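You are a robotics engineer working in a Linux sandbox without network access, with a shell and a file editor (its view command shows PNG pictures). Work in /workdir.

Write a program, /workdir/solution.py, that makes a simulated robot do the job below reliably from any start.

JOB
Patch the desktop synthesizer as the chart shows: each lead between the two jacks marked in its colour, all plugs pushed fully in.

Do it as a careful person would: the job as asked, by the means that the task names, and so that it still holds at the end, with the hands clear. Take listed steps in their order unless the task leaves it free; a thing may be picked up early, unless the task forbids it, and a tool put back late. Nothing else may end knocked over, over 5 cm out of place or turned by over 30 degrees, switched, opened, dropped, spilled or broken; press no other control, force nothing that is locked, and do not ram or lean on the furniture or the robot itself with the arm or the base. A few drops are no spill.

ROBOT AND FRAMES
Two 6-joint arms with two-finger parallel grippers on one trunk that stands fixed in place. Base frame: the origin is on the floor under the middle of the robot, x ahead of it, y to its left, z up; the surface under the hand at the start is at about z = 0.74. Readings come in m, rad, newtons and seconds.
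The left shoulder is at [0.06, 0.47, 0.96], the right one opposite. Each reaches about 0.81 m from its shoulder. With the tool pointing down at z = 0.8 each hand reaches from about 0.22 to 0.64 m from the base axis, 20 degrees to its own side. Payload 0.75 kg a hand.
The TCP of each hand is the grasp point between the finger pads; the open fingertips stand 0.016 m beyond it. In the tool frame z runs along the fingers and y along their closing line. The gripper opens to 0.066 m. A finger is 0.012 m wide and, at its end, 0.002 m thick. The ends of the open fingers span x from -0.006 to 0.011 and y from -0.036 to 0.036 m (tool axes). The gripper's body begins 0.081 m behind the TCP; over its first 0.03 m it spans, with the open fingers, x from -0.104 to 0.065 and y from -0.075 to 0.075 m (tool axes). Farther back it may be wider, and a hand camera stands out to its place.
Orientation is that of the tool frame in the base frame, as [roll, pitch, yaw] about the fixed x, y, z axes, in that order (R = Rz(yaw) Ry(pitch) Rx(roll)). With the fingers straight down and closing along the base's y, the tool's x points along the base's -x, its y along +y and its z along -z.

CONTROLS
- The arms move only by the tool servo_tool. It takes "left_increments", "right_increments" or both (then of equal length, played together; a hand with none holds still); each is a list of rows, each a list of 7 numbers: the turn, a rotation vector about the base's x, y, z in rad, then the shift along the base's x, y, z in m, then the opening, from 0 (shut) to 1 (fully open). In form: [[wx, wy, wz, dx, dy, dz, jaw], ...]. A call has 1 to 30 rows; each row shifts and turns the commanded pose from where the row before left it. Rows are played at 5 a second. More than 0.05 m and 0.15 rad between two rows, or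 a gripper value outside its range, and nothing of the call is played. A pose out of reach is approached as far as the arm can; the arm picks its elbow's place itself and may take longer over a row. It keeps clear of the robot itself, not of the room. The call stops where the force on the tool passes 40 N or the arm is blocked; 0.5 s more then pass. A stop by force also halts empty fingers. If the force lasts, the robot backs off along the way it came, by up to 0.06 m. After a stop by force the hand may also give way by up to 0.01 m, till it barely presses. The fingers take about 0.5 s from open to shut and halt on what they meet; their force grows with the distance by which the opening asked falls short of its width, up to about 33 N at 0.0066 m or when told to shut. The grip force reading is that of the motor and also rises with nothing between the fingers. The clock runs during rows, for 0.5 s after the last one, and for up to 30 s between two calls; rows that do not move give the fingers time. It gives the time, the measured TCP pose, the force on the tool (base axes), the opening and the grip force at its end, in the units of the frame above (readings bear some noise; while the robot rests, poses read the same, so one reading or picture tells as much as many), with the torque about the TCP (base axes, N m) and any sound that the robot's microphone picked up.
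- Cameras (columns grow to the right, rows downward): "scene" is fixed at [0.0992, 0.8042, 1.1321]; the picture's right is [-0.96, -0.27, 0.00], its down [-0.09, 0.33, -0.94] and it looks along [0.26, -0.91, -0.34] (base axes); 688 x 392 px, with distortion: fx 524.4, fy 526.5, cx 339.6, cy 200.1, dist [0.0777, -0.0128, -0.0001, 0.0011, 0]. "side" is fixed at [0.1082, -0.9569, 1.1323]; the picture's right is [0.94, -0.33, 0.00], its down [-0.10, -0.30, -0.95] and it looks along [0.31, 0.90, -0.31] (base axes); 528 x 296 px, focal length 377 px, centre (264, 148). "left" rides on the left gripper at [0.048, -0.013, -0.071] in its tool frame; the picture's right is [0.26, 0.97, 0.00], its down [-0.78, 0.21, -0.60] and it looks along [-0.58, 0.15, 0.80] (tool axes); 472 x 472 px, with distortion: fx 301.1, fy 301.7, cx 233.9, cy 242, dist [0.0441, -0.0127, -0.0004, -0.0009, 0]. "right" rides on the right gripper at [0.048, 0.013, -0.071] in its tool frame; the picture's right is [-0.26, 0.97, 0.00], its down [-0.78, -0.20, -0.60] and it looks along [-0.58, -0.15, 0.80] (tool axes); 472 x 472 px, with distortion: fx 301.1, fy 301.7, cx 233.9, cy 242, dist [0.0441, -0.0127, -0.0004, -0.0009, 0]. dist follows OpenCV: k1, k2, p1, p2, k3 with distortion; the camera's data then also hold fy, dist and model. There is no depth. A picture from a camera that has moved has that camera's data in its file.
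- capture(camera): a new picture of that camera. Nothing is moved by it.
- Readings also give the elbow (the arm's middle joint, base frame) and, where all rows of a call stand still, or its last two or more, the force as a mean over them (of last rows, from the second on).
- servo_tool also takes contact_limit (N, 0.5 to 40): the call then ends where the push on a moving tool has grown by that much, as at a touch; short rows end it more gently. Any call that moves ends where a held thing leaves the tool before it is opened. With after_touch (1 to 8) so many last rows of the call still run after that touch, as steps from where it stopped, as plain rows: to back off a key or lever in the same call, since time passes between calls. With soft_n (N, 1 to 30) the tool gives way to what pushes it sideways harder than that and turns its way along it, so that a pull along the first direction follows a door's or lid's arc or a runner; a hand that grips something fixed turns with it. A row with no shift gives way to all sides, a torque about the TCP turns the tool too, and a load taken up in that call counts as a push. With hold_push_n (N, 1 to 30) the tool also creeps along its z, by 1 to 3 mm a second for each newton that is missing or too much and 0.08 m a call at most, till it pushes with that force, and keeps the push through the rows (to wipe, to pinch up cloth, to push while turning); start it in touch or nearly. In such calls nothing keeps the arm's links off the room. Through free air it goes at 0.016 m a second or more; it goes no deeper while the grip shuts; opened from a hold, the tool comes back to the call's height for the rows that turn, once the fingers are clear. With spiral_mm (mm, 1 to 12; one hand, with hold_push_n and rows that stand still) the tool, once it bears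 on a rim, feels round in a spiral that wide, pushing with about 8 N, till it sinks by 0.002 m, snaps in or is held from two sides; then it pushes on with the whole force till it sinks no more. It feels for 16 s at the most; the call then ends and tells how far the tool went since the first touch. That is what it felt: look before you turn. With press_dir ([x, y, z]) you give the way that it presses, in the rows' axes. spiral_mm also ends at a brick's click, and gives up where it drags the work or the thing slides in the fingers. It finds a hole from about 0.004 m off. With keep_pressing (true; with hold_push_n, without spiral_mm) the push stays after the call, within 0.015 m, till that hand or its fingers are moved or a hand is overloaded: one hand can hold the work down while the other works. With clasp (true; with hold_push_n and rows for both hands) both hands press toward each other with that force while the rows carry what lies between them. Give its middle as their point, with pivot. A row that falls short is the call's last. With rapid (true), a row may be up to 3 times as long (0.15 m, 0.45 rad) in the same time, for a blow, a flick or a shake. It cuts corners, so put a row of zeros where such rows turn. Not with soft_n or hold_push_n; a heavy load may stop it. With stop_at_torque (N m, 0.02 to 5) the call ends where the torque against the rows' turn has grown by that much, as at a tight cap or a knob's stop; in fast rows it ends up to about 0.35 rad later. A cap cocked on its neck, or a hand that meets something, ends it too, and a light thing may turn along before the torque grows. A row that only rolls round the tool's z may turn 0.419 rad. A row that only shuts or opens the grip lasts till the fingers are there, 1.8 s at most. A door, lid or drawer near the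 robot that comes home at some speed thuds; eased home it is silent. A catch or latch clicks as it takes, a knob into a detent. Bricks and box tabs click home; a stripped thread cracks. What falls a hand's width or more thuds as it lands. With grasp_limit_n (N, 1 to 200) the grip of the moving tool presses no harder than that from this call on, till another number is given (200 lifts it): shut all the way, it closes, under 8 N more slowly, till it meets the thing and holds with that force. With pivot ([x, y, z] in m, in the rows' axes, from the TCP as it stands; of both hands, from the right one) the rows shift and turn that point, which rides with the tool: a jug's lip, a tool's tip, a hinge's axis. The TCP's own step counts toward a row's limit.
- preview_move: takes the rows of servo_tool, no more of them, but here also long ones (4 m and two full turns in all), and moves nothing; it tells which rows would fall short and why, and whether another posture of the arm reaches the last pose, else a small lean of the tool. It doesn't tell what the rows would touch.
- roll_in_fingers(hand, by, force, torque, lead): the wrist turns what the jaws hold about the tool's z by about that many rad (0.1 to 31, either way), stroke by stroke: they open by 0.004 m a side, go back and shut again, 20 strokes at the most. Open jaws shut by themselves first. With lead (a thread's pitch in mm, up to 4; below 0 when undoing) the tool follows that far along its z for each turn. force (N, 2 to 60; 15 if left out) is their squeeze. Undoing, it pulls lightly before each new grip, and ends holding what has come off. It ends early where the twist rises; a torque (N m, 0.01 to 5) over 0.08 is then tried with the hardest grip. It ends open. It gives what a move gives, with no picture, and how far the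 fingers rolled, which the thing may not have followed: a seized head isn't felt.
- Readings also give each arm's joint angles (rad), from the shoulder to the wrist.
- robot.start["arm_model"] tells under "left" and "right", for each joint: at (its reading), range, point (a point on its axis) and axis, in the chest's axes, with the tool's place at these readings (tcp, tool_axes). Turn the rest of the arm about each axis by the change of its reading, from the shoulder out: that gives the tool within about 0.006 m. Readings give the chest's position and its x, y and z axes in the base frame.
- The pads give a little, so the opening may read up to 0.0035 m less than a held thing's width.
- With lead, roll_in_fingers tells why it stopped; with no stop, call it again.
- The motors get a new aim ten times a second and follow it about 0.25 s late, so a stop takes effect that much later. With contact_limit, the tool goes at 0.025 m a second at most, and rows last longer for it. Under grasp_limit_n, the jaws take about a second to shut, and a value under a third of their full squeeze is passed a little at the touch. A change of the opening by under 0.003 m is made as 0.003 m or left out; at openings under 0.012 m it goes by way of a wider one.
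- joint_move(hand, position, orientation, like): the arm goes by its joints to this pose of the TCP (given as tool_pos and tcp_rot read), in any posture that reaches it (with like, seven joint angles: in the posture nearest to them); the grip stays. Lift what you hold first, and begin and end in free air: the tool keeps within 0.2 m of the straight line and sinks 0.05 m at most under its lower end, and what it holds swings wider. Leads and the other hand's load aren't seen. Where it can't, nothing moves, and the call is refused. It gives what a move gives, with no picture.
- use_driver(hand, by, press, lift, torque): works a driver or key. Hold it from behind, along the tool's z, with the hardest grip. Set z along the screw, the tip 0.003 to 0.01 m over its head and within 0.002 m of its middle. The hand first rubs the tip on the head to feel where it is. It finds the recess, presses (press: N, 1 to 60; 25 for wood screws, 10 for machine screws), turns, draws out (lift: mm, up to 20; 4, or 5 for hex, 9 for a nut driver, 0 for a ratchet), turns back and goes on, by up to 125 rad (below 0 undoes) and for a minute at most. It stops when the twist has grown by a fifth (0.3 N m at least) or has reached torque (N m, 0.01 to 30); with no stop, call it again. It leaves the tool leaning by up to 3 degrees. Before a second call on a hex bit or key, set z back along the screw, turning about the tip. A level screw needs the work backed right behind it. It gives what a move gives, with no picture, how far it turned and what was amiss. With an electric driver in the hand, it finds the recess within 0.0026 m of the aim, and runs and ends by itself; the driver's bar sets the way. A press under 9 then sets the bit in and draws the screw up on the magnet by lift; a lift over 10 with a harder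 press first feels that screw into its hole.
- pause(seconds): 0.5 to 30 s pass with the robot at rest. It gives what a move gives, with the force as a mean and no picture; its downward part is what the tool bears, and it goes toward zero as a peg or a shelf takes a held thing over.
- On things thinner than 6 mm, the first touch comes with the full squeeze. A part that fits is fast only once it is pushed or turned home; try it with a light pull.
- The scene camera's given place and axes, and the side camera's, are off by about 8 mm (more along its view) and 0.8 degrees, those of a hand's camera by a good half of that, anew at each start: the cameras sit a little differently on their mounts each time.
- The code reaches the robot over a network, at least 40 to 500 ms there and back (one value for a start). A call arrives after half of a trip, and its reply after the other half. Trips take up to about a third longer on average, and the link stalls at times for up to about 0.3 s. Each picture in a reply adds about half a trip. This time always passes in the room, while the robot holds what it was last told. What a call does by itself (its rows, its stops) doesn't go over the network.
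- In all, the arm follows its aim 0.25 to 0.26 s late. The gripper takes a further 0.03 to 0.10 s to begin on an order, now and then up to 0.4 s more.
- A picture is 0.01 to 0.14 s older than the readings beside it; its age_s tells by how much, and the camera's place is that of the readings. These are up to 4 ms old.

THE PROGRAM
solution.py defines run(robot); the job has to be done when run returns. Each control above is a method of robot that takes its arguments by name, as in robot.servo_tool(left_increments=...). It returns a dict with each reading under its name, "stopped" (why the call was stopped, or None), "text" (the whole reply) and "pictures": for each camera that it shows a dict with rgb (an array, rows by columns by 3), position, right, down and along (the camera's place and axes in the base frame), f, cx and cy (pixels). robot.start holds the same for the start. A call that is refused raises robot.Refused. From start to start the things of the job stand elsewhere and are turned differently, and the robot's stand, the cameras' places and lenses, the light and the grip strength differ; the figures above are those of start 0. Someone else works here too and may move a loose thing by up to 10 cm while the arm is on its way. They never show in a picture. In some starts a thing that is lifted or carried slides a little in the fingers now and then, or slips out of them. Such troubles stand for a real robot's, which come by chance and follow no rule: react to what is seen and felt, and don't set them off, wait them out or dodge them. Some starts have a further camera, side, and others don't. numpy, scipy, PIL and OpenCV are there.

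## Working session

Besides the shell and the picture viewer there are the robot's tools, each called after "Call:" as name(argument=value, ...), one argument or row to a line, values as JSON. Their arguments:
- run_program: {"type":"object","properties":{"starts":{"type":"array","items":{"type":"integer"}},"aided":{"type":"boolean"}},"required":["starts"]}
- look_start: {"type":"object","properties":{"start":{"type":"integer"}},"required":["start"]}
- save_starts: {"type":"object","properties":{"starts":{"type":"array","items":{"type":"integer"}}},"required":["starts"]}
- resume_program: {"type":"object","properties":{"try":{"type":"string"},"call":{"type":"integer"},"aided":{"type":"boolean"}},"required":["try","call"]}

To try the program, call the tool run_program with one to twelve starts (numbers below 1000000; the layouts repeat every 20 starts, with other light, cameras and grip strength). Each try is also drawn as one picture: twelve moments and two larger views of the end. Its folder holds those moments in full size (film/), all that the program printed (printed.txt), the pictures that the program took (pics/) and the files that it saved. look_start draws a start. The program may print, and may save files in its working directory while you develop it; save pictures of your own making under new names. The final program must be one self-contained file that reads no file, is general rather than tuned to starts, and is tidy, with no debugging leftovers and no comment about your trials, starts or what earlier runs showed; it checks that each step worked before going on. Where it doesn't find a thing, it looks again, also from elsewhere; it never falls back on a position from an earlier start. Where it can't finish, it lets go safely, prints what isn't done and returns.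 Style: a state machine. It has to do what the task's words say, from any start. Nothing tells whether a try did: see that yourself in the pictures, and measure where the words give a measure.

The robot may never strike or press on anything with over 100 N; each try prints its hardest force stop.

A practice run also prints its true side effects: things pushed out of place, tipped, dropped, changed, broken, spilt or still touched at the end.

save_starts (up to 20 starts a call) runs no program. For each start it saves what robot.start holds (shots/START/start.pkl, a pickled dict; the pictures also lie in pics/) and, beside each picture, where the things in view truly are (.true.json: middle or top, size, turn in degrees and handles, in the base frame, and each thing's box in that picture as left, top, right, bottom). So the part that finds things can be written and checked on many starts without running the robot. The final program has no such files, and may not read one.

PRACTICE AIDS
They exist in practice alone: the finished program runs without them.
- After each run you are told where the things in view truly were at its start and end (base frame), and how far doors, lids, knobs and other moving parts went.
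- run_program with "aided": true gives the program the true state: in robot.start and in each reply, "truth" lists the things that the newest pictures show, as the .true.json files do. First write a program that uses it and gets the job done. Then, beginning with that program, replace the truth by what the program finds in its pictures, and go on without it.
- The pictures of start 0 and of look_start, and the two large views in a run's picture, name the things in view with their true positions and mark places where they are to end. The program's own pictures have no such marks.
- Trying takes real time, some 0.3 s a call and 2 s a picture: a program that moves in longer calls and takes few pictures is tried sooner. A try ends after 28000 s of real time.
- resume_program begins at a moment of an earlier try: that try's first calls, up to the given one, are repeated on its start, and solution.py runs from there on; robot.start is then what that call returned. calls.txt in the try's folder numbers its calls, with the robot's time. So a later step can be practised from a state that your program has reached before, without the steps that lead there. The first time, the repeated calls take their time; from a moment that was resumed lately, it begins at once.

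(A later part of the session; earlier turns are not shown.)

```bash
cd /workdir; cat src/p_job.py
```

```text
# --------------------------------------------------------------------------
# The job
# --------------------------------------------------------------------------

CLEARANCE = 0.006                       # of each finger from a lying plug: little, so that no cable is caught with it
HOVER = 0.003                           # height of the pin's tip over the jack while it is lined up
# Where to aim, ahead of the hand and to its left, when a pin that seems well aimed misses the hole.
NUDGES = [(0, 0, 0), (-0.001, 0, 0), (0.001, 0, 0), (0, 0.001, 0), (0, -0.001, 0)]
# Places round the synthesizer, in the panel's frame, where a plug is looked for.
SEARCH_PLACES = [(x, sign * y) for sign in (-1, 1)
                 for x, y in ((-0.12, 0.28), (-0.13, 0.09), (0.0, 0.27), (0.0, 0.08), (0.1, 0.28), (-0.05, 0.42), (0.1, 0.1))]
# The azimuth, lean and distance from which they are looked at, search after search.
SEARCH_VIEWS = [(0.1, -0.3, 0.23), (0.5, -0.1, 0.22), (-0.3, -0.45, 0.25)]
CLEAR = 48                              # so many points of a lying plug's outline show when it is seen well
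MOST_VISITS, MOST_FAILURES, MOST_INSPECTIONS, MOST_EMERGENCIES = 12, 5, 4, 3
TIME_ALLOWED = 7200


def mounts_of(readings):
    """Each hand camera's pose in its tool's frame, as the robot states it."""
    mounts = {}
    for side in SIDES:
        picture = Picture(readings["pictures"][side])
        rot = Rotation.from_euler("xyz", readings[f"{side}_tcp_rot"]).as_matrix()
        mounts[side] = rot.T @ (picture.pos - readings[f"{side}_tool_pos"]), rot.T @ picture.rot
    return mounts


class Job:
    """A state machine: each state is a method that does one step, checks it and gives the next state."""

    def __init__(self, robot):
        self.troubles = (Trouble, robot.Refused)
        self.readings = dict(robot.start)
        self.calibration = Calibration(mounts_of(self.readings))
        self.hands = {side: Hand(robot, side, self.calibration, self.readings) for side in SIDES}
        self.patch = {}                                     # jack -> colour, from the chart
        self.seated = {}                                    # jack -> colour, once the plug is home
        self.proud = set()                                  # jacks whose plug would not go all the way in
        self.lying = {colour: [] for colour in COLOURS}     # the free plugs, as last seen
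        self.doubted = []                                   # places where a closer look showed no plug
        self.visits = Counter()                             # to each state, since a jack was last chosen
        self.failures = Counter()                           # at each jack
        self.inspections = self.emergencies = 0
        self.jack = self.way = None                         # the task at hand
        self.plug = self.grip = self.meeting = None         # the plug to take, how, and where to pass it on
        self.held = None                                    # the plug in the fingers, in tool axes
        self.views = []                                     # what is seen of it since it last shifted
        self.pictures = ()                                  # the last ones of it, by either hand
        self.swing_seen = None                              # its swing, if that was seen from close by
        self.watches = []                                   # poses left from which to watch it go in
        self.aim = self.push = None                         # where its tip is aimed, from the jack; its way down
        self.snapped = False                                # whether it was heard to snap in

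    def run(self):
        state = self.survey
        while state is not None:
            self.visits[state.__name__] += 1
            try:
                if self.visits[state.__name__] > MOST_VISITS:
                    raise Trouble(f"the step {state.__name__} gets no further")
                state = state()
            except self.troubles as trouble:
                print(f"Trouble: {trouble}")
                state = self.recover if self.visits["recover"] < 4 else self.let_go if not self.visits["let_go"] else None
        self.report()

    @property
    def hand(self):
        return self.hands[self.grip.side]

    @property
    def other(self):
        return self.hands[OTHER[self.grip.side]]

    @property
    def colour(self):
        return self.patch[self.jack]

    def alone(self, side):
        """The hand of this side, with the other one out of its way."""
        self.hands[OTHER[side]].park()
        return self.hands[side]

    def look(self, hand):
        picture = hand.look()
        track_panel(self.calibration, picture, [jack for jack in JACKS if jack not in self.seated])
        return picture

    def look_from(self, hand, local, azimuth, lean, distance, row=130):
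        """A picture of a place in the panel's frame; the azimuth counts toward the robot's middle."""
        hand.jaw = FULL_OPENING
        hand.travel(hand.view_of(self.calibration.from_panel(local), azimuth * INWARD[hand.side], lean, distance, row), pace=0.04)
        return self.look(hand)

    # ---- getting to know the place ----

    def survey(self):
        for side in SIDES:
            hand = self.alone(side)
            outward = -INWARD[side]
            for offset in ((0, 0), (0, 0.1), (0, -0.1), (0.08, 0), (-0.08, 0), (0.08, 0.18), (-0.08, 0.18), (0.08, -0.18), (-0.08, -0.18)):
                target = self.calibration.from_panel([offset[0], outward * (offset[1] + 0.02), 0])
                hand.travel(hand.view_of(target, -0.26 * outward, 0.1, 0.3, 150), pace=0.04)
                if len(locate_panel(self.calibration, hand.look())) >= 5:
                    break
            else:
                raise Trouble("the synthesizer was not found")
            self.look_from(hand, [0, 0.05 * outward, 0], -0.3, 0.55, 0.24, 100)
            self.look_from(hand, [-0.03, 0.15 * outward, 0], 0.0, -0.45, 0.2, 150)
            picture = self.look_from(hand, [-0.115, 0.28 * outward, LYING_Z - PANEL_Z], 0.0, -0.5, 0.2, 120)
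            measure_fingers(self.calibration, picture)
            for colour in COLOURS:
                self.lying[colour] = (self.plugs_in(picture, colour, 42) or self.lying[colour])[:2]
        return self.study_chart

    def study_chart(self):
        nearer = "left" if self.calibration.centre[1] > 0 else "right"
        marks = {}
        for lean, distance, row in ((0.6, 0.38, 90), (0.5, 0.36, 75), (0.75, 0.38, 155), (0.8, 0.33, 110)):
            for side in (nearer, OTHER[nearer]):
                marks.update(read_chart(self.calibration, self.look_from(self.alone(side), CHART_MIDDLE, 0.1, lean, distance, row)))
                if Counter(marks.values()) == Counter(2 * COLOURS):
                    self.patch = marks
                    return self.choose
        raise Trouble("the chart could not be read")

    # ---- finding and taking a plug ----

    def ways_for(self, jack, side):
        return ways_in(self.hands[side], jack, held_with(Grip(side, ON_BARREL, SWING, 0.0)))

    def cost_of(self, way):
        return way.cost + sum(way.blockers[jack] for jack in self.seated if jack != self.jack)

    def choose(self):
        if self.readings["time"] > TIME_ALLOWED:
            return self.finish
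        fetching = {(colour, side): min((cost for plug in plugs for cost, _ in grip_choices(self.hands, plug, side, self.seated)),
                                        default=3 * PASSING_COST)
                    for colour, plugs in self.lying.items() for side in SIDES}
        ways = {jack: [way._replace(cost=way.cost + fetching[colour, side]) for side in SIDES for way in self.ways_for(jack, side)]
                for jack, colour in self.patch.items() if jack not in self.seated and self.failures[jack] < MOST_FAILURES}
        ways = {jack: ways[jack] for jack in ways if ways[jack]}
        if not ways:
            return self.inspect
        self.jack = next_jack(self.calibration, ways, self.patch, self.seated, self.lying)
        self.way = min(ways[self.jack], key=self.cost_of)
        self.visits, self.doubted = Counter(), []
        return self.find

    def plugs_in(self, picture, colour, least):
        """The free plugs of a colour that a picture shows at least this clearly, the clearest first."""
        calibration, view = self.calibration, View(picture)
        near = picture.on_level([picture.centre - [0, 90]], LYING_Z)[0]
        standing = [calibration.jack(jack) + height * UP for jack in self.seated if self.seated[jack] == colour
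                    for height in (-0.01, 0.0, 0.01, 0.02)]
        found = []
        for floor in (MAT_Z, PANEL_Z):
            for likeness, middle, axis in find_lying_plugs(picture, colour, near, 0.2, floor + BARREL_RADIUS):
                sight = unit(middle - picture.pos)
                if (likeness > 0.65 and floor_under(calibration, middle) == floor and on_desk(calibration, middle)
                        and all(np.linalg.norm(np.cross(point - picture.pos, sight)) > 0.008 for point in standing)):
                    clearness, plug = self.fitted([view], Plug(colour, middle, axis))
                    found.append((likeness * clearness, plug))
        return [plug for clearness, plug in sorted(found, key=lambda entry: -entry[0]) if clearness > least]

    @staticmethod
    def fitted(views, plug):
        """How clearly these views show a lying plug's outline, and the plug's pose by that outline."""
        middles, axes = fit_lying_plug(views, plug.middle, plug.axis)
        scores = [view.match(middles, axes)[0] for view in views]
        return max(scores[0] - 10, np.mean(scores)), Plug(plug.colour, middles[0], axes[0])

    def find(self):
        known = [self.calibration.to_panel(plug.middle)[:2] for plug in self.lying[self.colour]]
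        start = known[0] if known else grid_place(self.jack)[:2]
        fits = []
        for place in known + sorted(SEARCH_PLACES, key=lambda place: np.linalg.norm(start - place)):
            fits = sorted(fits + self.search(place), key=lambda fit: -fit[0])
            if fits and fits[0][0] > CLEAR:
                break
        least = CLEAR if fits and fits[0][0] > CLEAR else CLEAR - 3 * self.failures[self.jack]
        self.lying[self.colour] = [plug for clearness, plug in fits if clearness > least][:2]
        if not self.lying[self.colour]:
            raise Trouble(f"no free {self.colour} plug was found")
        return self.plan_grip

    def search(self, place):
        """Look for free plugs round a place in the panel's frame, from two sides: (clearness, plug)."""
        calibration, failures, local = self.calibration, self.failures[self.jack], [*place, LYING_Z - PANEL_Z]
        y = calibration.from_panel(local)[1]
        hand = self.alone(self.way.side if abs(y) < 0.15 else "left" if y > 0 else "right")
        pictures = [self.look_from(hand, local, *SEARCH_VIEWS[failures % len(SEARCH_VIEWS)])]
        plugs = self.plugs_in(pictures[0], self.colour, 32 - 2 * failures)[:3]
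        pose = orbit_pose(hand, plugs[0], self.seated) if plugs else None
        if pose is not None:
            hand.move(pose, pace=0.03)
            pictures.append(self.look(hand))
        views = [View(calibration.place(picture)) for picture in pictures]
        return [(clearness - 10 * sum(np.linalg.norm(plug.middle - other) < 0.02 for other in self.doubted), plug)
                for clearness, plug in (self.fitted(views, plug) for plug in plugs)]

    def plan_grip(self):
        ring, options = self.calibration.jack(self.jack), []
        for side in SIDES:
            way = min(self.ways_for(self.jack, side), key=self.cost_of, default=None)
            for plug in self.lying[self.colour] if way else []:
                options += [(self.cost_of(way) + cost + np.linalg.norm(plug.middle - ring) / 0.03, way, plug, grip)
                            for cost, grip in grip_choices(self.hands, plug, side, self.seated)]
        if not options:
            raise Trouble(f"the {self.colour} plug can't be gripped where it lies")
        _, self.way, self.plug, self.grip = min(options, key=lambda option: option[0])
        return self.pick

    def sight_plug(self, hand, plug):
        """Look again at a lying plug from close by; None if it is no longer there."""
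        picture = hand.look()
        measure_fingers(self.calibration, picture)
        seen = [middle for _, middle, _ in find_lying_plugs(picture, plug.colour, plug.middle, 0.055, plug.middle[2])]
        near = [middle for middle in seen if np.linalg.norm(middle - plug.middle) < 0.012]
        fits = [self.fitted([View(picture)], plug._replace(middle=middle)) for middle in [plug.middle] + near]
        clearness, found = max(fits, key=lambda fit: fit[0])
        return found if clearness > CLEAR - 3 - 3 * self.failures[self.jack] and found.axis @ plug.axis > 0.95 else None

    def pick(self):
        hand, calibration = self.alone(self.grip.side), self.calibration
        hand.jaw = PICK_OPENING
        hand.travel(shifted(pick_pose(calibration, self.plug, self.grip), 0.03 * UP))
        plug = self.sight_plug(hand, self.plug)
        if plug is None:
            self.doubted.append(self.plug.middle)
            hand.setbacks.append(hand.joints)
            return self.find
        hand.jaw, pose = gripped_width(self.grip) + 2 * CLEARANCE, pick_pose(calibration, plug, self.grip)
        hand.settle(shifted(pose, 0.012 * UP), 0.004)
        off = hand.settle(pose, 0.0017)
        if np.linalg.norm(off) > 0.0045:
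            raise Trouble(f"the fingers did not get round the {self.colour} plug")
        self.take(self.grip)
        self.lying[self.colour] = [other for other in self.lying[self.colour] if np.linalg.norm(other.middle - self.plug.middle) > 0.011]
        hand.rise(0.025)
        return self.next_with_plug()

    def take(self, grip):
        hand = self.hands[grip.side]
        hand.set_jaw(0.0)
        if not hand.holds(gripped_width(grip)):
            raise Trouble(f"the {self.colour} plug was missed")
        self.grip, self.held, self.views, self.swing_seen = grip, held_with(grip, self.colour), [], None

    def check_hold(self):
        if not self.hand.holds(gripped_width(self.grip)):
            raise Trouble(f"the {self.colour} plug slipped out")

    def next_with_plug(self):
        self.check_hold()
        return self.carry if is_ready(self.grip, self.way.side) else self.offer if is_passed(self.grip, self.way.side) else self.lay

    def anchor(self):
        """The place of the other end of the lead at hand."""
        ends = [self.calibration.jack(jack) for jack in self.seated if self.seated[jack] == self.colour]
        return (ends + [plug.middle for plug in self.lying[self.colour]] + [self.plug.middle])[0]

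    def lay(self):
        hand = self.alone(self.grip.side)
        grip = self.grip._replace(at=(PAD - self.held.middle) @ self.held.axis, swing=swing_of(self.held), twist=0.0)
        avoid = [self.plug.middle] + [plug.middle - back * plug.axis for plugs in self.lying.values() for plug in plugs
                                      for back in (0.0, 0.08, 0.16)]
        laid = laying_place(hand, grip, self.colour, self.anchor(), self.seated, avoid)
        pose = shifted(pick_pose(self.calibration, laid, grip), 0.002 * UP)
        hand.travel(shifted(pose, 0.025 * UP), pace=0.025)
        hand.settle(shifted(pose, 0.008 * UP), 0.004)
        hand.settle(pose, 0.01)
        hand.set_jaw(PICK_OPENING)
        self.held = None
        self.lying[self.colour] = [laid] + self.lying[self.colour][:1]
        hand.rise(0.025)
        return self.choose if self.visits["recover"] else self.find

    # ---- passing it from hand to hand ----

    def offer(self):
        self.alone(self.grip.side)
        self.meeting = best_meeting(self.hand, self.other, self.held, self.grip, self.anchor())
        self.hand.travel(self.meeting.pose, pace=0.025)
        self.check_hold()
        return self.take_over

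    def take_over(self):
        giver, taker, (_, grip, roll) = self.hand, self.other, self.meeting

        def target():
            return taking_pose(self.held, giver.pose(), grip, roll)

        taker.jaw = FULL_OPENING
        taker.travel(drawn_back(target(), 3 * STAND_OFF))
        taker.jaw = PICK_OPENING
        for distance in (1.6 * STAND_OFF, STAND_OFF):
            taker.move(drawn_back(target(), distance), pace=0.012)
            self.views = []
            seen = self.measure(own=False, least=38)
            if not seen or taker.posture(target()) is None or taking_gaps(self.held, grip, roll)[1] < 0.015:
                if self.visits["take_over"] > 4:
                    raise Trouble(f"the {self.colour} plug could not be taken from the {giver.side} hand")
                taker.setbacks.append(taker.joints)
                taker.back_off(STAND_OFF)
                return self.offer
        taker.jaw, pose = RELEASE_OPENING, target()
        taker.settle(drawn_back(pose, 0.016), 0.003, -pose[1][:, 2])
        if np.linalg.norm(taker.settle(pose, 0.0017, -pose[1][:, 2])) > 0.004:
            raise Trouble(f"the {taker.side} hand did not get round the {self.colour} plug")
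        self.take(grip)
        giver.set_jaw(RELEASE_OPENING)
        giver.back_off(1.6 * STAND_OFF)
        if self.measure(own=False, least=30):
            self.swing_seen = swing_of(self.held)
        self.views = []
        giver.back_off(STAND_OFF)
        giver.park()
        return self.next_with_plug()

    # ---- putting it in ----

    def over_jack(self, offset):
        return upright_pose(self.held, self.calibration.jack(self.jack) + offset, self.way.azimuth)

    def tip(self):
        """The place of the held plug's tip, from the jack."""
        return placed(self.held.middle + PIN_TIP * self.held.axis, self.hand.pose()) - self.calibration.jack(self.jack)

    def measure(self, own=True, least=17):
        """Look at the held plug and find how it sits in the fingers; gives how clearly the other hand sees it, or 0."""
        holder, other = self.pictures = self.look(self.hand), self.look(self.other)
        frame = self.calibration.place(holder).tool_pos, holder.tool_rot
        views = [View(holder, frame)] * own + [View(other, frame, holder)]
        fit = fit_held_plug(views, self.grip, self.swing_seen)
        scores = [view.match(*fit)[0] for view in views]
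        if min(scores) < least:
            return 0.0
        if self.views:
            lasting = fit_held_plug(self.views + views, self.grip, self.swing_seen)
            if sum(view.match(*lasting)[0] for view in views) > sum(scores) - (10 if min(scores) > 23 else 18):
                fit, views = lasting, self.views[-4:] + views
        self.views, self.held = views, Plug(self.colour, fit[0][0], fit[1][0])
        return scores[-1]

    def carry(self):
        ways = ways_in(self.hand, self.jack, self.held)
        if not ways:
            return self.offer
        self.way = min(ways, key=self.cost_of)
        self.alone(self.grip.side).travel(self.over_jack(0.022 * UP), pace=0.025)
        self.check_hold()
        low = self.over_jack(np.zeros(3))
        self.watches = watch_poses(self.other, low, self.hand.aim_for(low), self.jack, self.seated)[:4]
        self.aim, self.snapped = np.zeros(3), False
        return self.watch

    def watch(self):
        while self.watches:
            self.other.jaw = FULL_OPENING
            self.other.travel(self.watches.pop(0), pace=0.035)
            self.check_hold()
            if self.measure() > (26 if self.swing_seen is None else 0):
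                return self.line_up
        if not self.views and self.swing_seen is None:
            raise Trouble(f"the {self.colour} plug could not be seen over its jack")
        return self.line_up

    def line_up(self):
        ways = ways_in(self.hand, self.jack, self.held)
        kept = [self.cost_of(way) for way in ways if way.azimuth == self.way.azimuth]
        if not kept or kept[0] > min(map(self.cost_of, ways)) + 1.5:
            self.hand.rise(0.015)
            return self.carry
        if self.tip()[2] > 3 * HOVER:
            self.hand.settle(self.over_jack(3 * HOVER * UP), 0.01)
        pose = self.over_jack(self.aim + HOVER * UP)
        self.hand.settle(pose, 0.0012)
        self.check_hold()
        if not self.measure() and self.watches:
            return self.watch
        if self.visits["sweep"] < 4 and cable_at(self.pictures, self.calibration.jack(self.jack)) is not None:
            return self.sweep
        steady = np.linalg.norm(self.over_jack(self.aim + HOVER * UP)[0] - pose[0]) < 0.003
        return self.land if steady else self.line_up

    def sweep(self):
        """Push a cable that lies at the jack aside with the pin, passing beside the hole."""
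        hand, way = self.hand, cable_at(self.pictures, self.calibration.jack(self.jack))
        beside = 0.005 * (-1) ** self.visits["sweep"] * np.cross(UP, way)
        start, end = (self.over_jack(beside + reach * way + 0.0006 * UP) for reach in (-0.008, 0.024))
        hand.settle(shifted(start, 0.006 * UP), 0.003)
        hand.settle(start, 0.001)
        hand.move(end, pace=0.003)
        hand.rise(0.012)
        self.views = []
        return self.line_up

    def land(self):
        self.push = Push(self.hand, self.over_jack(self.aim), self.held.middle)
        self.push.land()
        self.measure()
        tip = self.tip()
        if min(-tip[2], self.push.depth) > 0.003 and np.linalg.norm(tip[:2]) < 0.004:
            return self.press
        if np.linalg.norm(tip[:2]) > 0.001:
            self.aim = np.clip(self.aim - 0.6 * tip * [1, 1, 0], -0.003, 0.003)
        else:
            self.aim = self.aim + rot_z(self.way.azimuth) @ NUDGES[self.visits["land"] % len(NUDGES)]
        self.push.relax()
        self.check_hold()
        if self.visits["land"] % 3:
            return self.land
        self.hand.rise(0.008)
        return self.watch

    def press(self):
        self.snapped = self.push.press(HOME_DEPTH + 0.008, 30)
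        home = self.snapped or (self.measure() and min(-self.tip()[2], self.push.depth) > HOME_DEPTH - 0.0018)
        return self.release if home or self.visits["press"] > 4 else self.draw_out

    def draw_out(self):
        """Draw a plug that would not go home straight out of its jack, to begin afresh."""
        self.push = Push(self.hand, self.hand.pose(), self.held.middle)
        if not self.push.pull(HOME_DEPTH + 0.002, 25):
            return self.press
        self.hand.rise(0.01)
        self.views, self.swing_seen = [], None
        return self.carry

    def release(self):
        hand, self.held = self.hand, None
        self.seated[self.jack] = self.colour
        hand.set_jaw(RELEASE_OPENING)
        hand.back_off(0.025)
        return self.check

    # ---- checking ----

    def check(self):
        """See from two sides whether the plug stands in its jack with its barrel down on the ring."""
        pictures, ring = [self.look(self.hand), self.look(self.other)], self.calibration.jack(self.jack)
        self.other.park()
        self.plug, scores = standing_plug([View(self.calibration.place(picture)) for picture in pictures], self.colour, ring)
        seen = min(scores) > 22 or (max(scores) > 38 and not self.snapped)
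        self.proud.discard(self.jack)
        if not seen and not self.snapped:
            del self.seated[self.jack]
            self.lying[self.colour].insert(0, Plug(self.colour, ring, heading(0.0)))
            raise Trouble(f"the {self.colour} plug did not stay in its jack")
        if not seen or self.plug.middle[2] < PANEL_Z + BARREL_HALF + 0.0025:
            return self.choose
        self.proud.add(self.jack)
        return self.take_again if self.visits["check"] < 4 else self.choose

    def take_again(self):
        """Grip a plug that stands in its jack without being home."""
        hand, grip = self.alone(self.way.side), Grip(self.way.side, ON_BARREL, SWING, 0.0)
        pose = upright_pose(held_with(grip), self.plug.middle - PIN_TIP * UP, self.way.azimuth)
        hand.jaw = RELEASE_OPENING
        hand.move(drawn_back(pose, 0.02), pace=0.008)
        hand.settle(pose, 0.002, -pose[1][:, 2])
        self.take(grip)
        del self.seated[self.jack]
        return self.draw_out

    def inspect(self):
        self.inspections += 1
        if self.inspections > MOST_INSPECTIONS:
            return self.finish
        pictures = []
        for side in SIDES:
            hand, outward = self.alone(side), -INWARD[side]
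            pictures += [self.look_from(hand, [0, outward * y, 0], azimuth, lean, 0.27, 110)
                         for y, azimuth, lean in ((0.02, 0.5, 0.3), (0.07, 0.0, -0.2))]
        rings = np.vstack([find_rings(picture, self.calibration.centre, 0.08, 0.17) for picture in pictures])
        empty = [jack for jack in self.seated if (np.linalg.norm(rings - self.calibration.jack(jack), axis=1) < 0.004).sum() >= 2]
        for jack in empty:
            del self.seated[jack]
        return self.choose if empty else self.finish

    # ---- ending ----

    def recover(self):
        """Get clear of whatever went wrong, and put down what is held."""
        if not self.patch:
            return self.survey
        if self.visits["recover"] == 1:
            self.failures[self.jack] += 1
        at_jack = self.held is not None and np.linalg.norm(self.tip() + 0.006 * UP) < 0.011
        if self.held is not None and not self.hand.holds(gripped_width(self.grip)):
            if at_jack:
                return self.release
            self.lying[self.colour].insert(0, Plug(self.colour, self.hand.pose()[0], heading(0.0)))
            self.held = None
        for hand in self.hands.values():
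            if not hand.parked:
                hand.setbacks.append(hand.joints)
                if self.held is None or hand is not self.hand:
                    with suppress(*self.troubles):
                        hand.set_jaw(max(hand.jaw, RELEASE_OPENING))
                        hand.back_off(0.03)
        return self.choose if self.held is None else self.draw_out if at_jack and self.tip()[2] < -0.001 else self.lay

    def let_go(self):
        """Nothing else has helped: lower what is held as far as there is room, and open the fingers."""
        self.emergencies += 1
        if self.held is not None:
            with suppress(*self.troubles):
                pose = self.hand.pose()
                self.hand.move(shifted(pose, -room_below(self.calibration, pose, self.seated) * UP), pace=0.01)
        self.held = None
        for hand in self.hands.values():
            hand.set_jaw(PICK_OPENING)
        return self.choose if self.patch and self.emergencies < MOST_EMERGENCIES else self.finish

    def finish(self):
        for hand in self.hands.values():
            hand.park()
        return None

    def report(self):
        if not self.patch:
            print("Not done: no lead is patched, as the panel or the chart could not be made out.")
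        for (column, row), colour in self.patch.items():
            if (column, row) not in self.seated:
                print(f"Not done: no {colour} plug is in the jack of column {column + 1}, row {row + 1}.")
            elif (column, row) in self.proud:
                print(f"Not done: the {colour} plug in column {column + 1}, row {row + 1} is not fully in.")


def run(robot):
    Job(robot).run()
```

```bash
cd /workdir; cat src/m_hand.py src/k_room.py
```

```text
# --------------------------------------------------------------------------
# Moving a hand
# --------------------------------------------------------------------------

TRAVEL_Z = 0.925    # a held plug hangs clear of the seated plugs' cables at this height of the TCP


class Trouble(Exception):
    """A step could not be done."""


def azimuth_of(rot):
    return np.arctan2(-rot[0, 1], rot[1, 1])


def shifted(pose, shift):
    return pose[0] + shift, pose[1]


def drawn_back(pose, distance):
    return shifted(pose, -distance * pose[1][:, 2])


def raised(pose):
    return shifted(pose, max(TRAVEL_Z - pose[0][2], 0) * UP)


def between(start, end, pace):
    """Poses from start to end: the place moves straight, azimuth and lean change evenly."""
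    swing = wrap(azimuth_of(end[1]) - azimuth_of(start[1]))
    first, last = (rot_z(-azimuth_of(rot)) @ rot for _, rot in (start, end))
    tilt = turn_between(first, last)
    count = int(max(np.linalg.norm(end[0] - start[0]) / pace, np.hypot(swing, np.linalg.norm(tilt)) / (4.5 * pace))) + 1
    return [(start[0] + share * (end[0] - start[0]),
             rot_z(azimuth_of(start[1]) + share * swing) @ turn(share * tilt) @ first)
            for share in np.arange(1, count + 1) / count]


class Hand:
    """One arm, moved in true poses: the calibration and the joints' friction are allowed for."""

    # How far each joint trails its command while it moves (rad), and its stiffness (N m / rad).
    TRAIL = np.array([0.0033, 0.0135, 0.008, 0.003, 0.0025, 0.003])
    STIFFNESS = np.array([51.0, 250.0, 260.0, 84.0, 110.0, 10.0])
    # The range in which the joints are used: short of their ends, and of a straight elbow or wrist.
    LOW = np.array([-2.0, -1.2, 0.55, -2.7, 0.22, -2.85])
    HIGH = np.array([2.0, 1.15, 2.75, 2.7, 2.1, 2.85])
    STOPS = np.array([2.9, 1.18, 3.0, 2.92, 2.15, 2.92])    # on the way, no joint is taken farther than this either way

    def __init__(self, robot, side, calibration, readings):
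        self.robot, self.side, self.calibration, self.readings = robot, side, calibration, readings
        self.lead = np.zeros(6)     # how far each joint's command is ahead of the joint
        self.jaw = FULL_OPENING
        self.parked = False
        self.setbacks = []          # postures in which something went wrong

    def reading(self, name):
        return np.array(self.readings[f"{self.side}_{name}"], float)

    @property
    def opening(self):
        return float(self.reading("opening"))

    def read_pose(self):
        return self.reading("tool_pos"), Rotation.from_euler("xyz", self.reading("tcp_rot")).as_matrix()

    @property
    def joints(self):
        """The joint angles; worked out from the pose, which is read more finely, where the two agree."""
        coarse = np.delete(self.reading("joint angles"), 2)
        fine = inverse(self.side, *self.read_pose())
        return fine if np.abs(fine - coarse).max() < 0.02 else coarse

    def pose(self):
        return self.calibration.true_pose(self.side, self.joints, *self.read_pose())

    def look(self):
        raw = self.robot.capture(camera=self.side)["pictures"][self.side]
        self.calibration.moved(self.side, self.joints)
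        return self.calibration.place(Picture(raw, self.side, self.joints, self.opening))

    def aim_for(self, pose):
        return self.calibration.read_joints(self.side, *pose)

    def posture(self, pose):
        """The joint readings for a pose, if they lie within the range in use."""
        q = self.aim_for(pose)
        usable = np.all((q > self.LOW) & (q < self.HIGH)) and not near_platform(forward(self.side, q))
        return q if usable else None

    def strain(self, q):
        """Grows as a posture nears the ends of the joints' range, or one in which something went wrong."""
        ends = (np.exp((self.LOW - q) / 0.15) + np.exp((q - self.HIGH) / 0.15)).sum()
        return ends + sum(np.exp(-((q - other) ** 2).sum() / 0.25 ** 2) for other in self.setbacks)

    def command(self, commands):
        """Take the joints' commands through these values; gives the text of the last reply."""
        rows, pose = [], forward(self.side, self.joints + self.lead)
        for command in [*commands, commands[-1]]:
            before, pose = pose, forward(self.side, command)
            step = np.concatenate([turn_between(before[1], pose[1]), pose[0] - before[0]])
            parts = int(max(np.linalg.norm(step[:3]) / 0.145, np.linalg.norm(step[3:]) / 0.048)) + 1
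            rows += [[*(step / parts).tolist(), self.jaw / FULL_OPENING]] * parts
        self.parked = False
        for first in range(0, len(rows), 30):
            reply = self.robot.servo_tool(**{f"{self.side}_increments": rows[first:first + 30]})
            self.readings.update(reply)
            self.calibration.moved(self.side, self.joints)
            if reply["stopped"] or "out of reach" in reply["text"]:
                self.lead = np.zeros(6)
                raise Trouble(f"the {self.side} hand was held back: {reply['stopped'] or 'out of reach'}")
        self.lead = commands[-1] - self.joints
        return reply["text"]

    def follow(self, aims, learn=1.0):
        """Take the joints through these readings, leading each by its friction.

        A share of what they end up missing by is learnt: the next move makes up for it.
        """
        turning, lead = self.joints, np.clip(self.lead, -self.TRAIL, self.TRAIL)
        aims, commands = np.clip(aims, -self.STOPS, self.STOPS), []
        for aim in aims:
            going = (np.abs(aim - turning) > 0.001) | ((aim - turning) * lead > 0)
            lead = np.where(going, np.sign(aim - turning) * self.TRAIL, lead)
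            turning = np.where(going, aim, turning)
            commands.append(aim + lead)
        self.command(commands)
        self.lead = self.lead - learn * (aims[-1] - self.joints)

    def move(self, pose, pace=0.02):
        """Go to a true pose along a straight line; pace is the distance per row."""
        self.follow([self.aim_for(on_way) for on_way in between(self.pose(), pose, pace)])

    def rise(self, distance):
        self.move(shifted(self.pose(), distance * UP), pace=0.008)

    def back_off(self, distance):
        self.move(drawn_back(self.pose(), distance), pace=0.008)

    def run_in(self, pose, back=UP):
        """Joint readings that lead onto a pose with every joint under way, so that friction acts alike each time."""
        aim = self.aim_for(pose)
        before = self.aim_for(shifted(pose, 0.008 * back)) - aim
        before = np.where(before < -0.002, -1, 1) * np.maximum(np.abs(before), 0.009)
        return [aim + share * before for share in (1, 1, 0.6, 0.3, 0)]

    def settle(self, pose, tolerance, back=UP):
        """Run in onto a pose, again if need be; gives how far the TCP is off."""
        for learn in (1.0, 0.7, 0.5):
            self.follow(self.run_in(pose, back), learn)
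            off = self.pose()[0] - pose[0]
            if np.linalg.norm(off) < tolerance:
                break
        return off

    def travel(self, pose, pace=0.03):
        """Go up, across by the joints, and down to a pose."""
        here = self.pose()
        start, end = raised(here), raised(pose)
        first, last = self.aim_for(start), self.aim_for(end)
        count = int(max(np.linalg.norm(end[0] - start[0]) / pace, np.abs(last - first).max() / (4.5 * pace))) + 1
        across = []
        for q in np.linspace(first, last, count + 1)[1:]:
            on_way = forward(self.side, q)
            lifted = inverse(self.side, *raised(on_way))
            across.append(lifted if on_way[0][2] < TRAVEL_Z - 0.015 and np.abs(lifted - q).max() < 0.8 else q)
        up, down = ([self.aim_for(on_way) for on_way in between(*leg, 0.7 * pace)] for leg in ((here, start), (end, pose)))
        self.follow(up + across + down)

    def park(self):
        if not self.parked:
            inward = INWARD[self.side]
            self.travel((np.array([0.3, -0.38 * inward, 1.0]), leaning(0.3 * inward, 0.1)), pace=0.04)
            self.parked = True

    def set_jaw(self, width):
        self.jaw = width
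        self.command([self.joints + self.lead])

    def holds(self, width):
        """Whether the fingers are shut on something about this wide; the pads give a little."""
        return self.jaw == 0 and 0.3 * width < self.opening < width + 0.0015

    def pose_to_see(self, target, rot, distance, row=130):
        """Tool pose that has a point in the middle of a row of the camera's picture."""
        mount_pos, mount_rot = self.calibration.camera_in_tool(self.side)
        sight = mount_rot @ unit([0.0, (row - 240) / 300, 1.0])
        return target - rot @ (mount_pos + distance * sight), rot

    def view_of(self, target, azimuth, lean, distance, row=130):
        """The reachable pose nearest to the wished one from which the camera sees a point."""
        outward = np.arctan2(*(target - shoulder(self.side))[1::-1])
        changes = itertools.product(np.arange(0, 1.1, 0.1), np.arange(0, 1.1, 0.25))
        for more, share in sorted(changes, key=lambda change: change[0] + 0.3 * change[1]):
            pose = self.pose_to_see(target, leaning(azimuth + share * wrap(outward - azimuth), lean + more), distance, row)
            if self.posture(pose) is not None:
                return pose
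        raise Trouble(f"the {self.side} hand can't get a view of {np.round(target, 2)}")


class Push:
    """A hand that goes straight down or up from a pose, step by step.

    What it falls short by is force; the soft joints are led so that this force
    stays upright and acts at the given point (in tool axes).
    """

    def __init__(self, hand, pose, point):
        self.hand, self.pose, aim = hand, pose, hand.aim_for(pose)
        self.start = forward(hand.side, aim)
        torques = downward_torques(hand.side, aim, placed(point, self.start))
        self.lead_per_newton = torques / hand.STIFFNESS
        self.give = torques @ self.lead_per_newton
        self.friction = np.sign(self.aim_at(0.005) - aim) * hand.TRAIL
        self.depth, self.force, self.heard = 0.0, 0.0, ""

    def aim_at(self, depth):
        return inverse(self.hand.side, *shifted(self.start, -depth * UP))

    def take_stock(self, wanted):
        self.depth = self.start[0][2] - self.hand.read_pose()[0][2]
        self.force += (wanted - self.depth) / self.give

    def step(self, distance):
        """Drive the hand on by a distance: in part as travel, and in part as the force that it takes up if it is held."""
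        if self.force * distance < 0:
            self.force = 0.0
        wanted = self.depth + 0.3 * distance
        self.force += 0.7 * distance / self.give
        lead = np.sign(distance) * self.friction + self.force * self.lead_per_newton
        self.heard += self.hand.command([self.aim_at(wanted) + lead])
        self.take_stock(wanted)

    def land(self):
        """Come down through the pose, and on until something is in the way."""
        hand = self.hand
        hand.follow(hand.run_in(self.pose) + [self.aim_at(0.0015), self.aim_at(0.003)], learn=0.0)
        self.friction = hand.joints + hand.lead - self.aim_at(0.003)
        self.take_stock(0.003)
        while self.force < (5.5 if self.depth < 0.0015 else 9.0) and self.depth < 0.005:
            self.step(0.0025)

    def press(self, depth, force):
        """Go on down until a snap is heard, or as far as this depth or force; gives whether it snapped."""
        while "snap" not in self.heard and self.force < force and self.depth < depth:
            self.step(0.004)
        self.relax()
        return "snap" in self.heard

    def pull(self, height, force):
        """Go up by a height, with this force at the most; gives whether it got there."""
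        while self.force > -force and self.depth > -height:
            self.step(-0.005)
        self.relax()
        return self.depth <= -height

    def relax(self):
        joints = self.hand.joints
        self.hand.command([joints + self.hand.lead / 2, joints])
        self.force = 0.0


# --------------------------------------------------------------------------
# Keeping clear of things
# --------------------------------------------------------------------------

PLATFORM_LOW, PLATFORM_HIGH = np.array([-1.0, -1.0, 0.0]), np.array([0.168, 1.0, 0.838])
DESK_LOW, DESK_HIGH = np.array([-0.205, -0.44, -0.1]), np.array([0.16, 0.44, 0.1])
CASE_LOW, CASE_HIGH = np.array([-0.064, -0.166, -0.1]), np.array([0.086, 0.166, 0.0])
CHART_LOW, CHART_HIGH = np.array([-0.16, -0.21, -0.1]), np.array([0.125, 0.21, 0.005])
KNOB_RADIUS, KNOB_HEIGHT = 0.009, 0.016
SEATED_HEIGHT = 0.05    # a seated plug with the stiff start of its cable


def box_points(low, high):
    ranges = [np.linspace(a, b, int((b - a) / 0.016) + 2) for a, b in zip(low, high)]
    points = np.stack(np.meshgrid(*ranges), axis=-1).reshape(-1, 3)
    return points[(np.isclose(points, low) | np.isclose(points, high)).any(axis=1)]


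# The gripper's body with its wrist, and its two cameras, in tool axes.
PALM_POINTS = np.vstack([box_points((-0.026, -0.075, -0.111), (0.026, 0.075, -0.081)),
                         box_points((-0.03, -0.03, -0.2), (0.03, 0.03, -0.185))])
CAMERA_POINTS = np.vstack([box_points((0.042, -0.026, -0.097), (0.065, 0.026, -0.076)),
                           box_points((-0.102, -0.023, -0.135), (-0.065, 0.023, -0.096))])
BODY_POINTS = np.vstack([PALM_POINTS, CAMERA_POINTS])
HAND_BALLS = np.array([[0, sign * y, z, radius] for sign in (-1, 1)
                       for y, z, radius in ((0.035, 0.005, 0.012), (0.045, -0.045, 0.02), (0.045, -0.096, 0.035))]
                      + [[-0.075, 0, -0.105, 0.04], [0.048, 0, -0.085, 0.025], [0, 0, -0.15, 0.04], [0, 0, -0.2, 0.04]])


SHUT_FINGERS = np.array([(x, sign * y, TIP_Z - back) for back in np.linspace(0, 0.072, 13) for sign in (-1, 1)
                         for x in (TIP_BACK - BACK_SLOPE * back, TIP_FRONT + FRONT_SLOPE * back)
                         for y in (0.0001 + INNER_SLOPE * back, TIP_THICKNESS + OUTER_SLOPE * back)])


def finger_points(opening):
    return SHUT_FINGERS + np.sign(SHUT_FINGERS) * [0, opening / 2, 0]


def placed(points, pose):
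    return pose[0] + points @ pose[1].T


def box_gap(points, low, high):
    beyond = np.maximum(low - points, points - high)
    return (np.linalg.norm(np.maximum(beyond, 0), axis=1) + np.minimum(beyond.max(axis=1), 0)).min()


def post_gaps(local, spots, radius, height):
    """Gaps between points in the panel's frame and an upright post at each of the spots."""
    feet = np.reshape([grid_place(spot)[:2] for spot in spots], (-1, 1, 2))
    out = np.linalg.norm(local[:, :2] - feet, axis=2) - radius
    above = local[:, 2] - height
    return np.where(above > 0, np.hypot(np.maximum(out, 0), above), out).min(axis=1)


def room_gap(calibration, points, seated=()):
    """Least distance of points from the platform, the synthesizer, its seated plugs and the chart."""
    local = calibration.to_panel(points)
    return min(box_gap(points, PLATFORM_LOW, PLATFORM_HIGH),
               box_gap(local, CASE_LOW, CASE_HIGH),
               box_gap((local - CHART_MIDDLE) @ rot_y(-CHART_SLOPE), CHART_LOW, CHART_HIGH),
               *post_gaps(local, KNOBS, KNOB_RADIUS, KNOB_HEIGHT),
               *post_gaps(local, seated, BARREL_RADIUS, SEATED_HEIGHT))


def room_below(calibration, pose, seated):
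    """How far a hand that holds a plug can go straight down."""
    points, depth = placed(np.vstack([BODY_POINTS, finger_points(FULL_OPENING)]), pose), 0.0
    while min(room_gap(calibration, points - depth * UP, seated), points[:, 2].min() - depth - MAT_Z) > 0.04:
        depth += 0.005
    return depth


def near_platform(pose):
    """Whether the robot itself would hold back from a pose, as it reads it."""
    return any(box_gap(placed(points, pose), PLATFORM_LOW, PLATFORM_HIGH) < margin
               for points, margin in ((PALM_POINTS, 0.015), (CAMERA_POINTS, 0.006), (finger_points(0.03), 0.018)))


def on_desk(calibration, point):
    return point[0] > PLATFORM_HIGH[0] and box_gap(calibration.to_panel([point]), DESK_LOW, DESK_HIGH) < 0


def floor_under(calibration, point):
    """The height of what a thing at this place would lie on."""
    local = calibration.to_panel(point)[:2]
    return PANEL_Z if np.all((local > CASE_LOW[:2]) & (local < CASE_HIGH[:2])) else MAT_Z


def arm_balls(side, q):
    origins, _ = links(side, q)
    forearm = np.linspace(origins[3], origins[2], 6)[1:]
    return np.vstack([placed(HAND_BALLS[:, :3], forward(side, q)), forearm]), np.append(HAND_BALLS[:, 3], [0.035] * 5)


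def arms_gap(side, q, other_q):
    """Least distance between the two arms."""
    (first, first_radii), (second, second_radii) = arm_balls(side, q), arm_balls(OTHER[side], other_q)
    return (np.linalg.norm(first[:, None] - second, axis=2) - first_radii[:, None] - second_radii).min()
```

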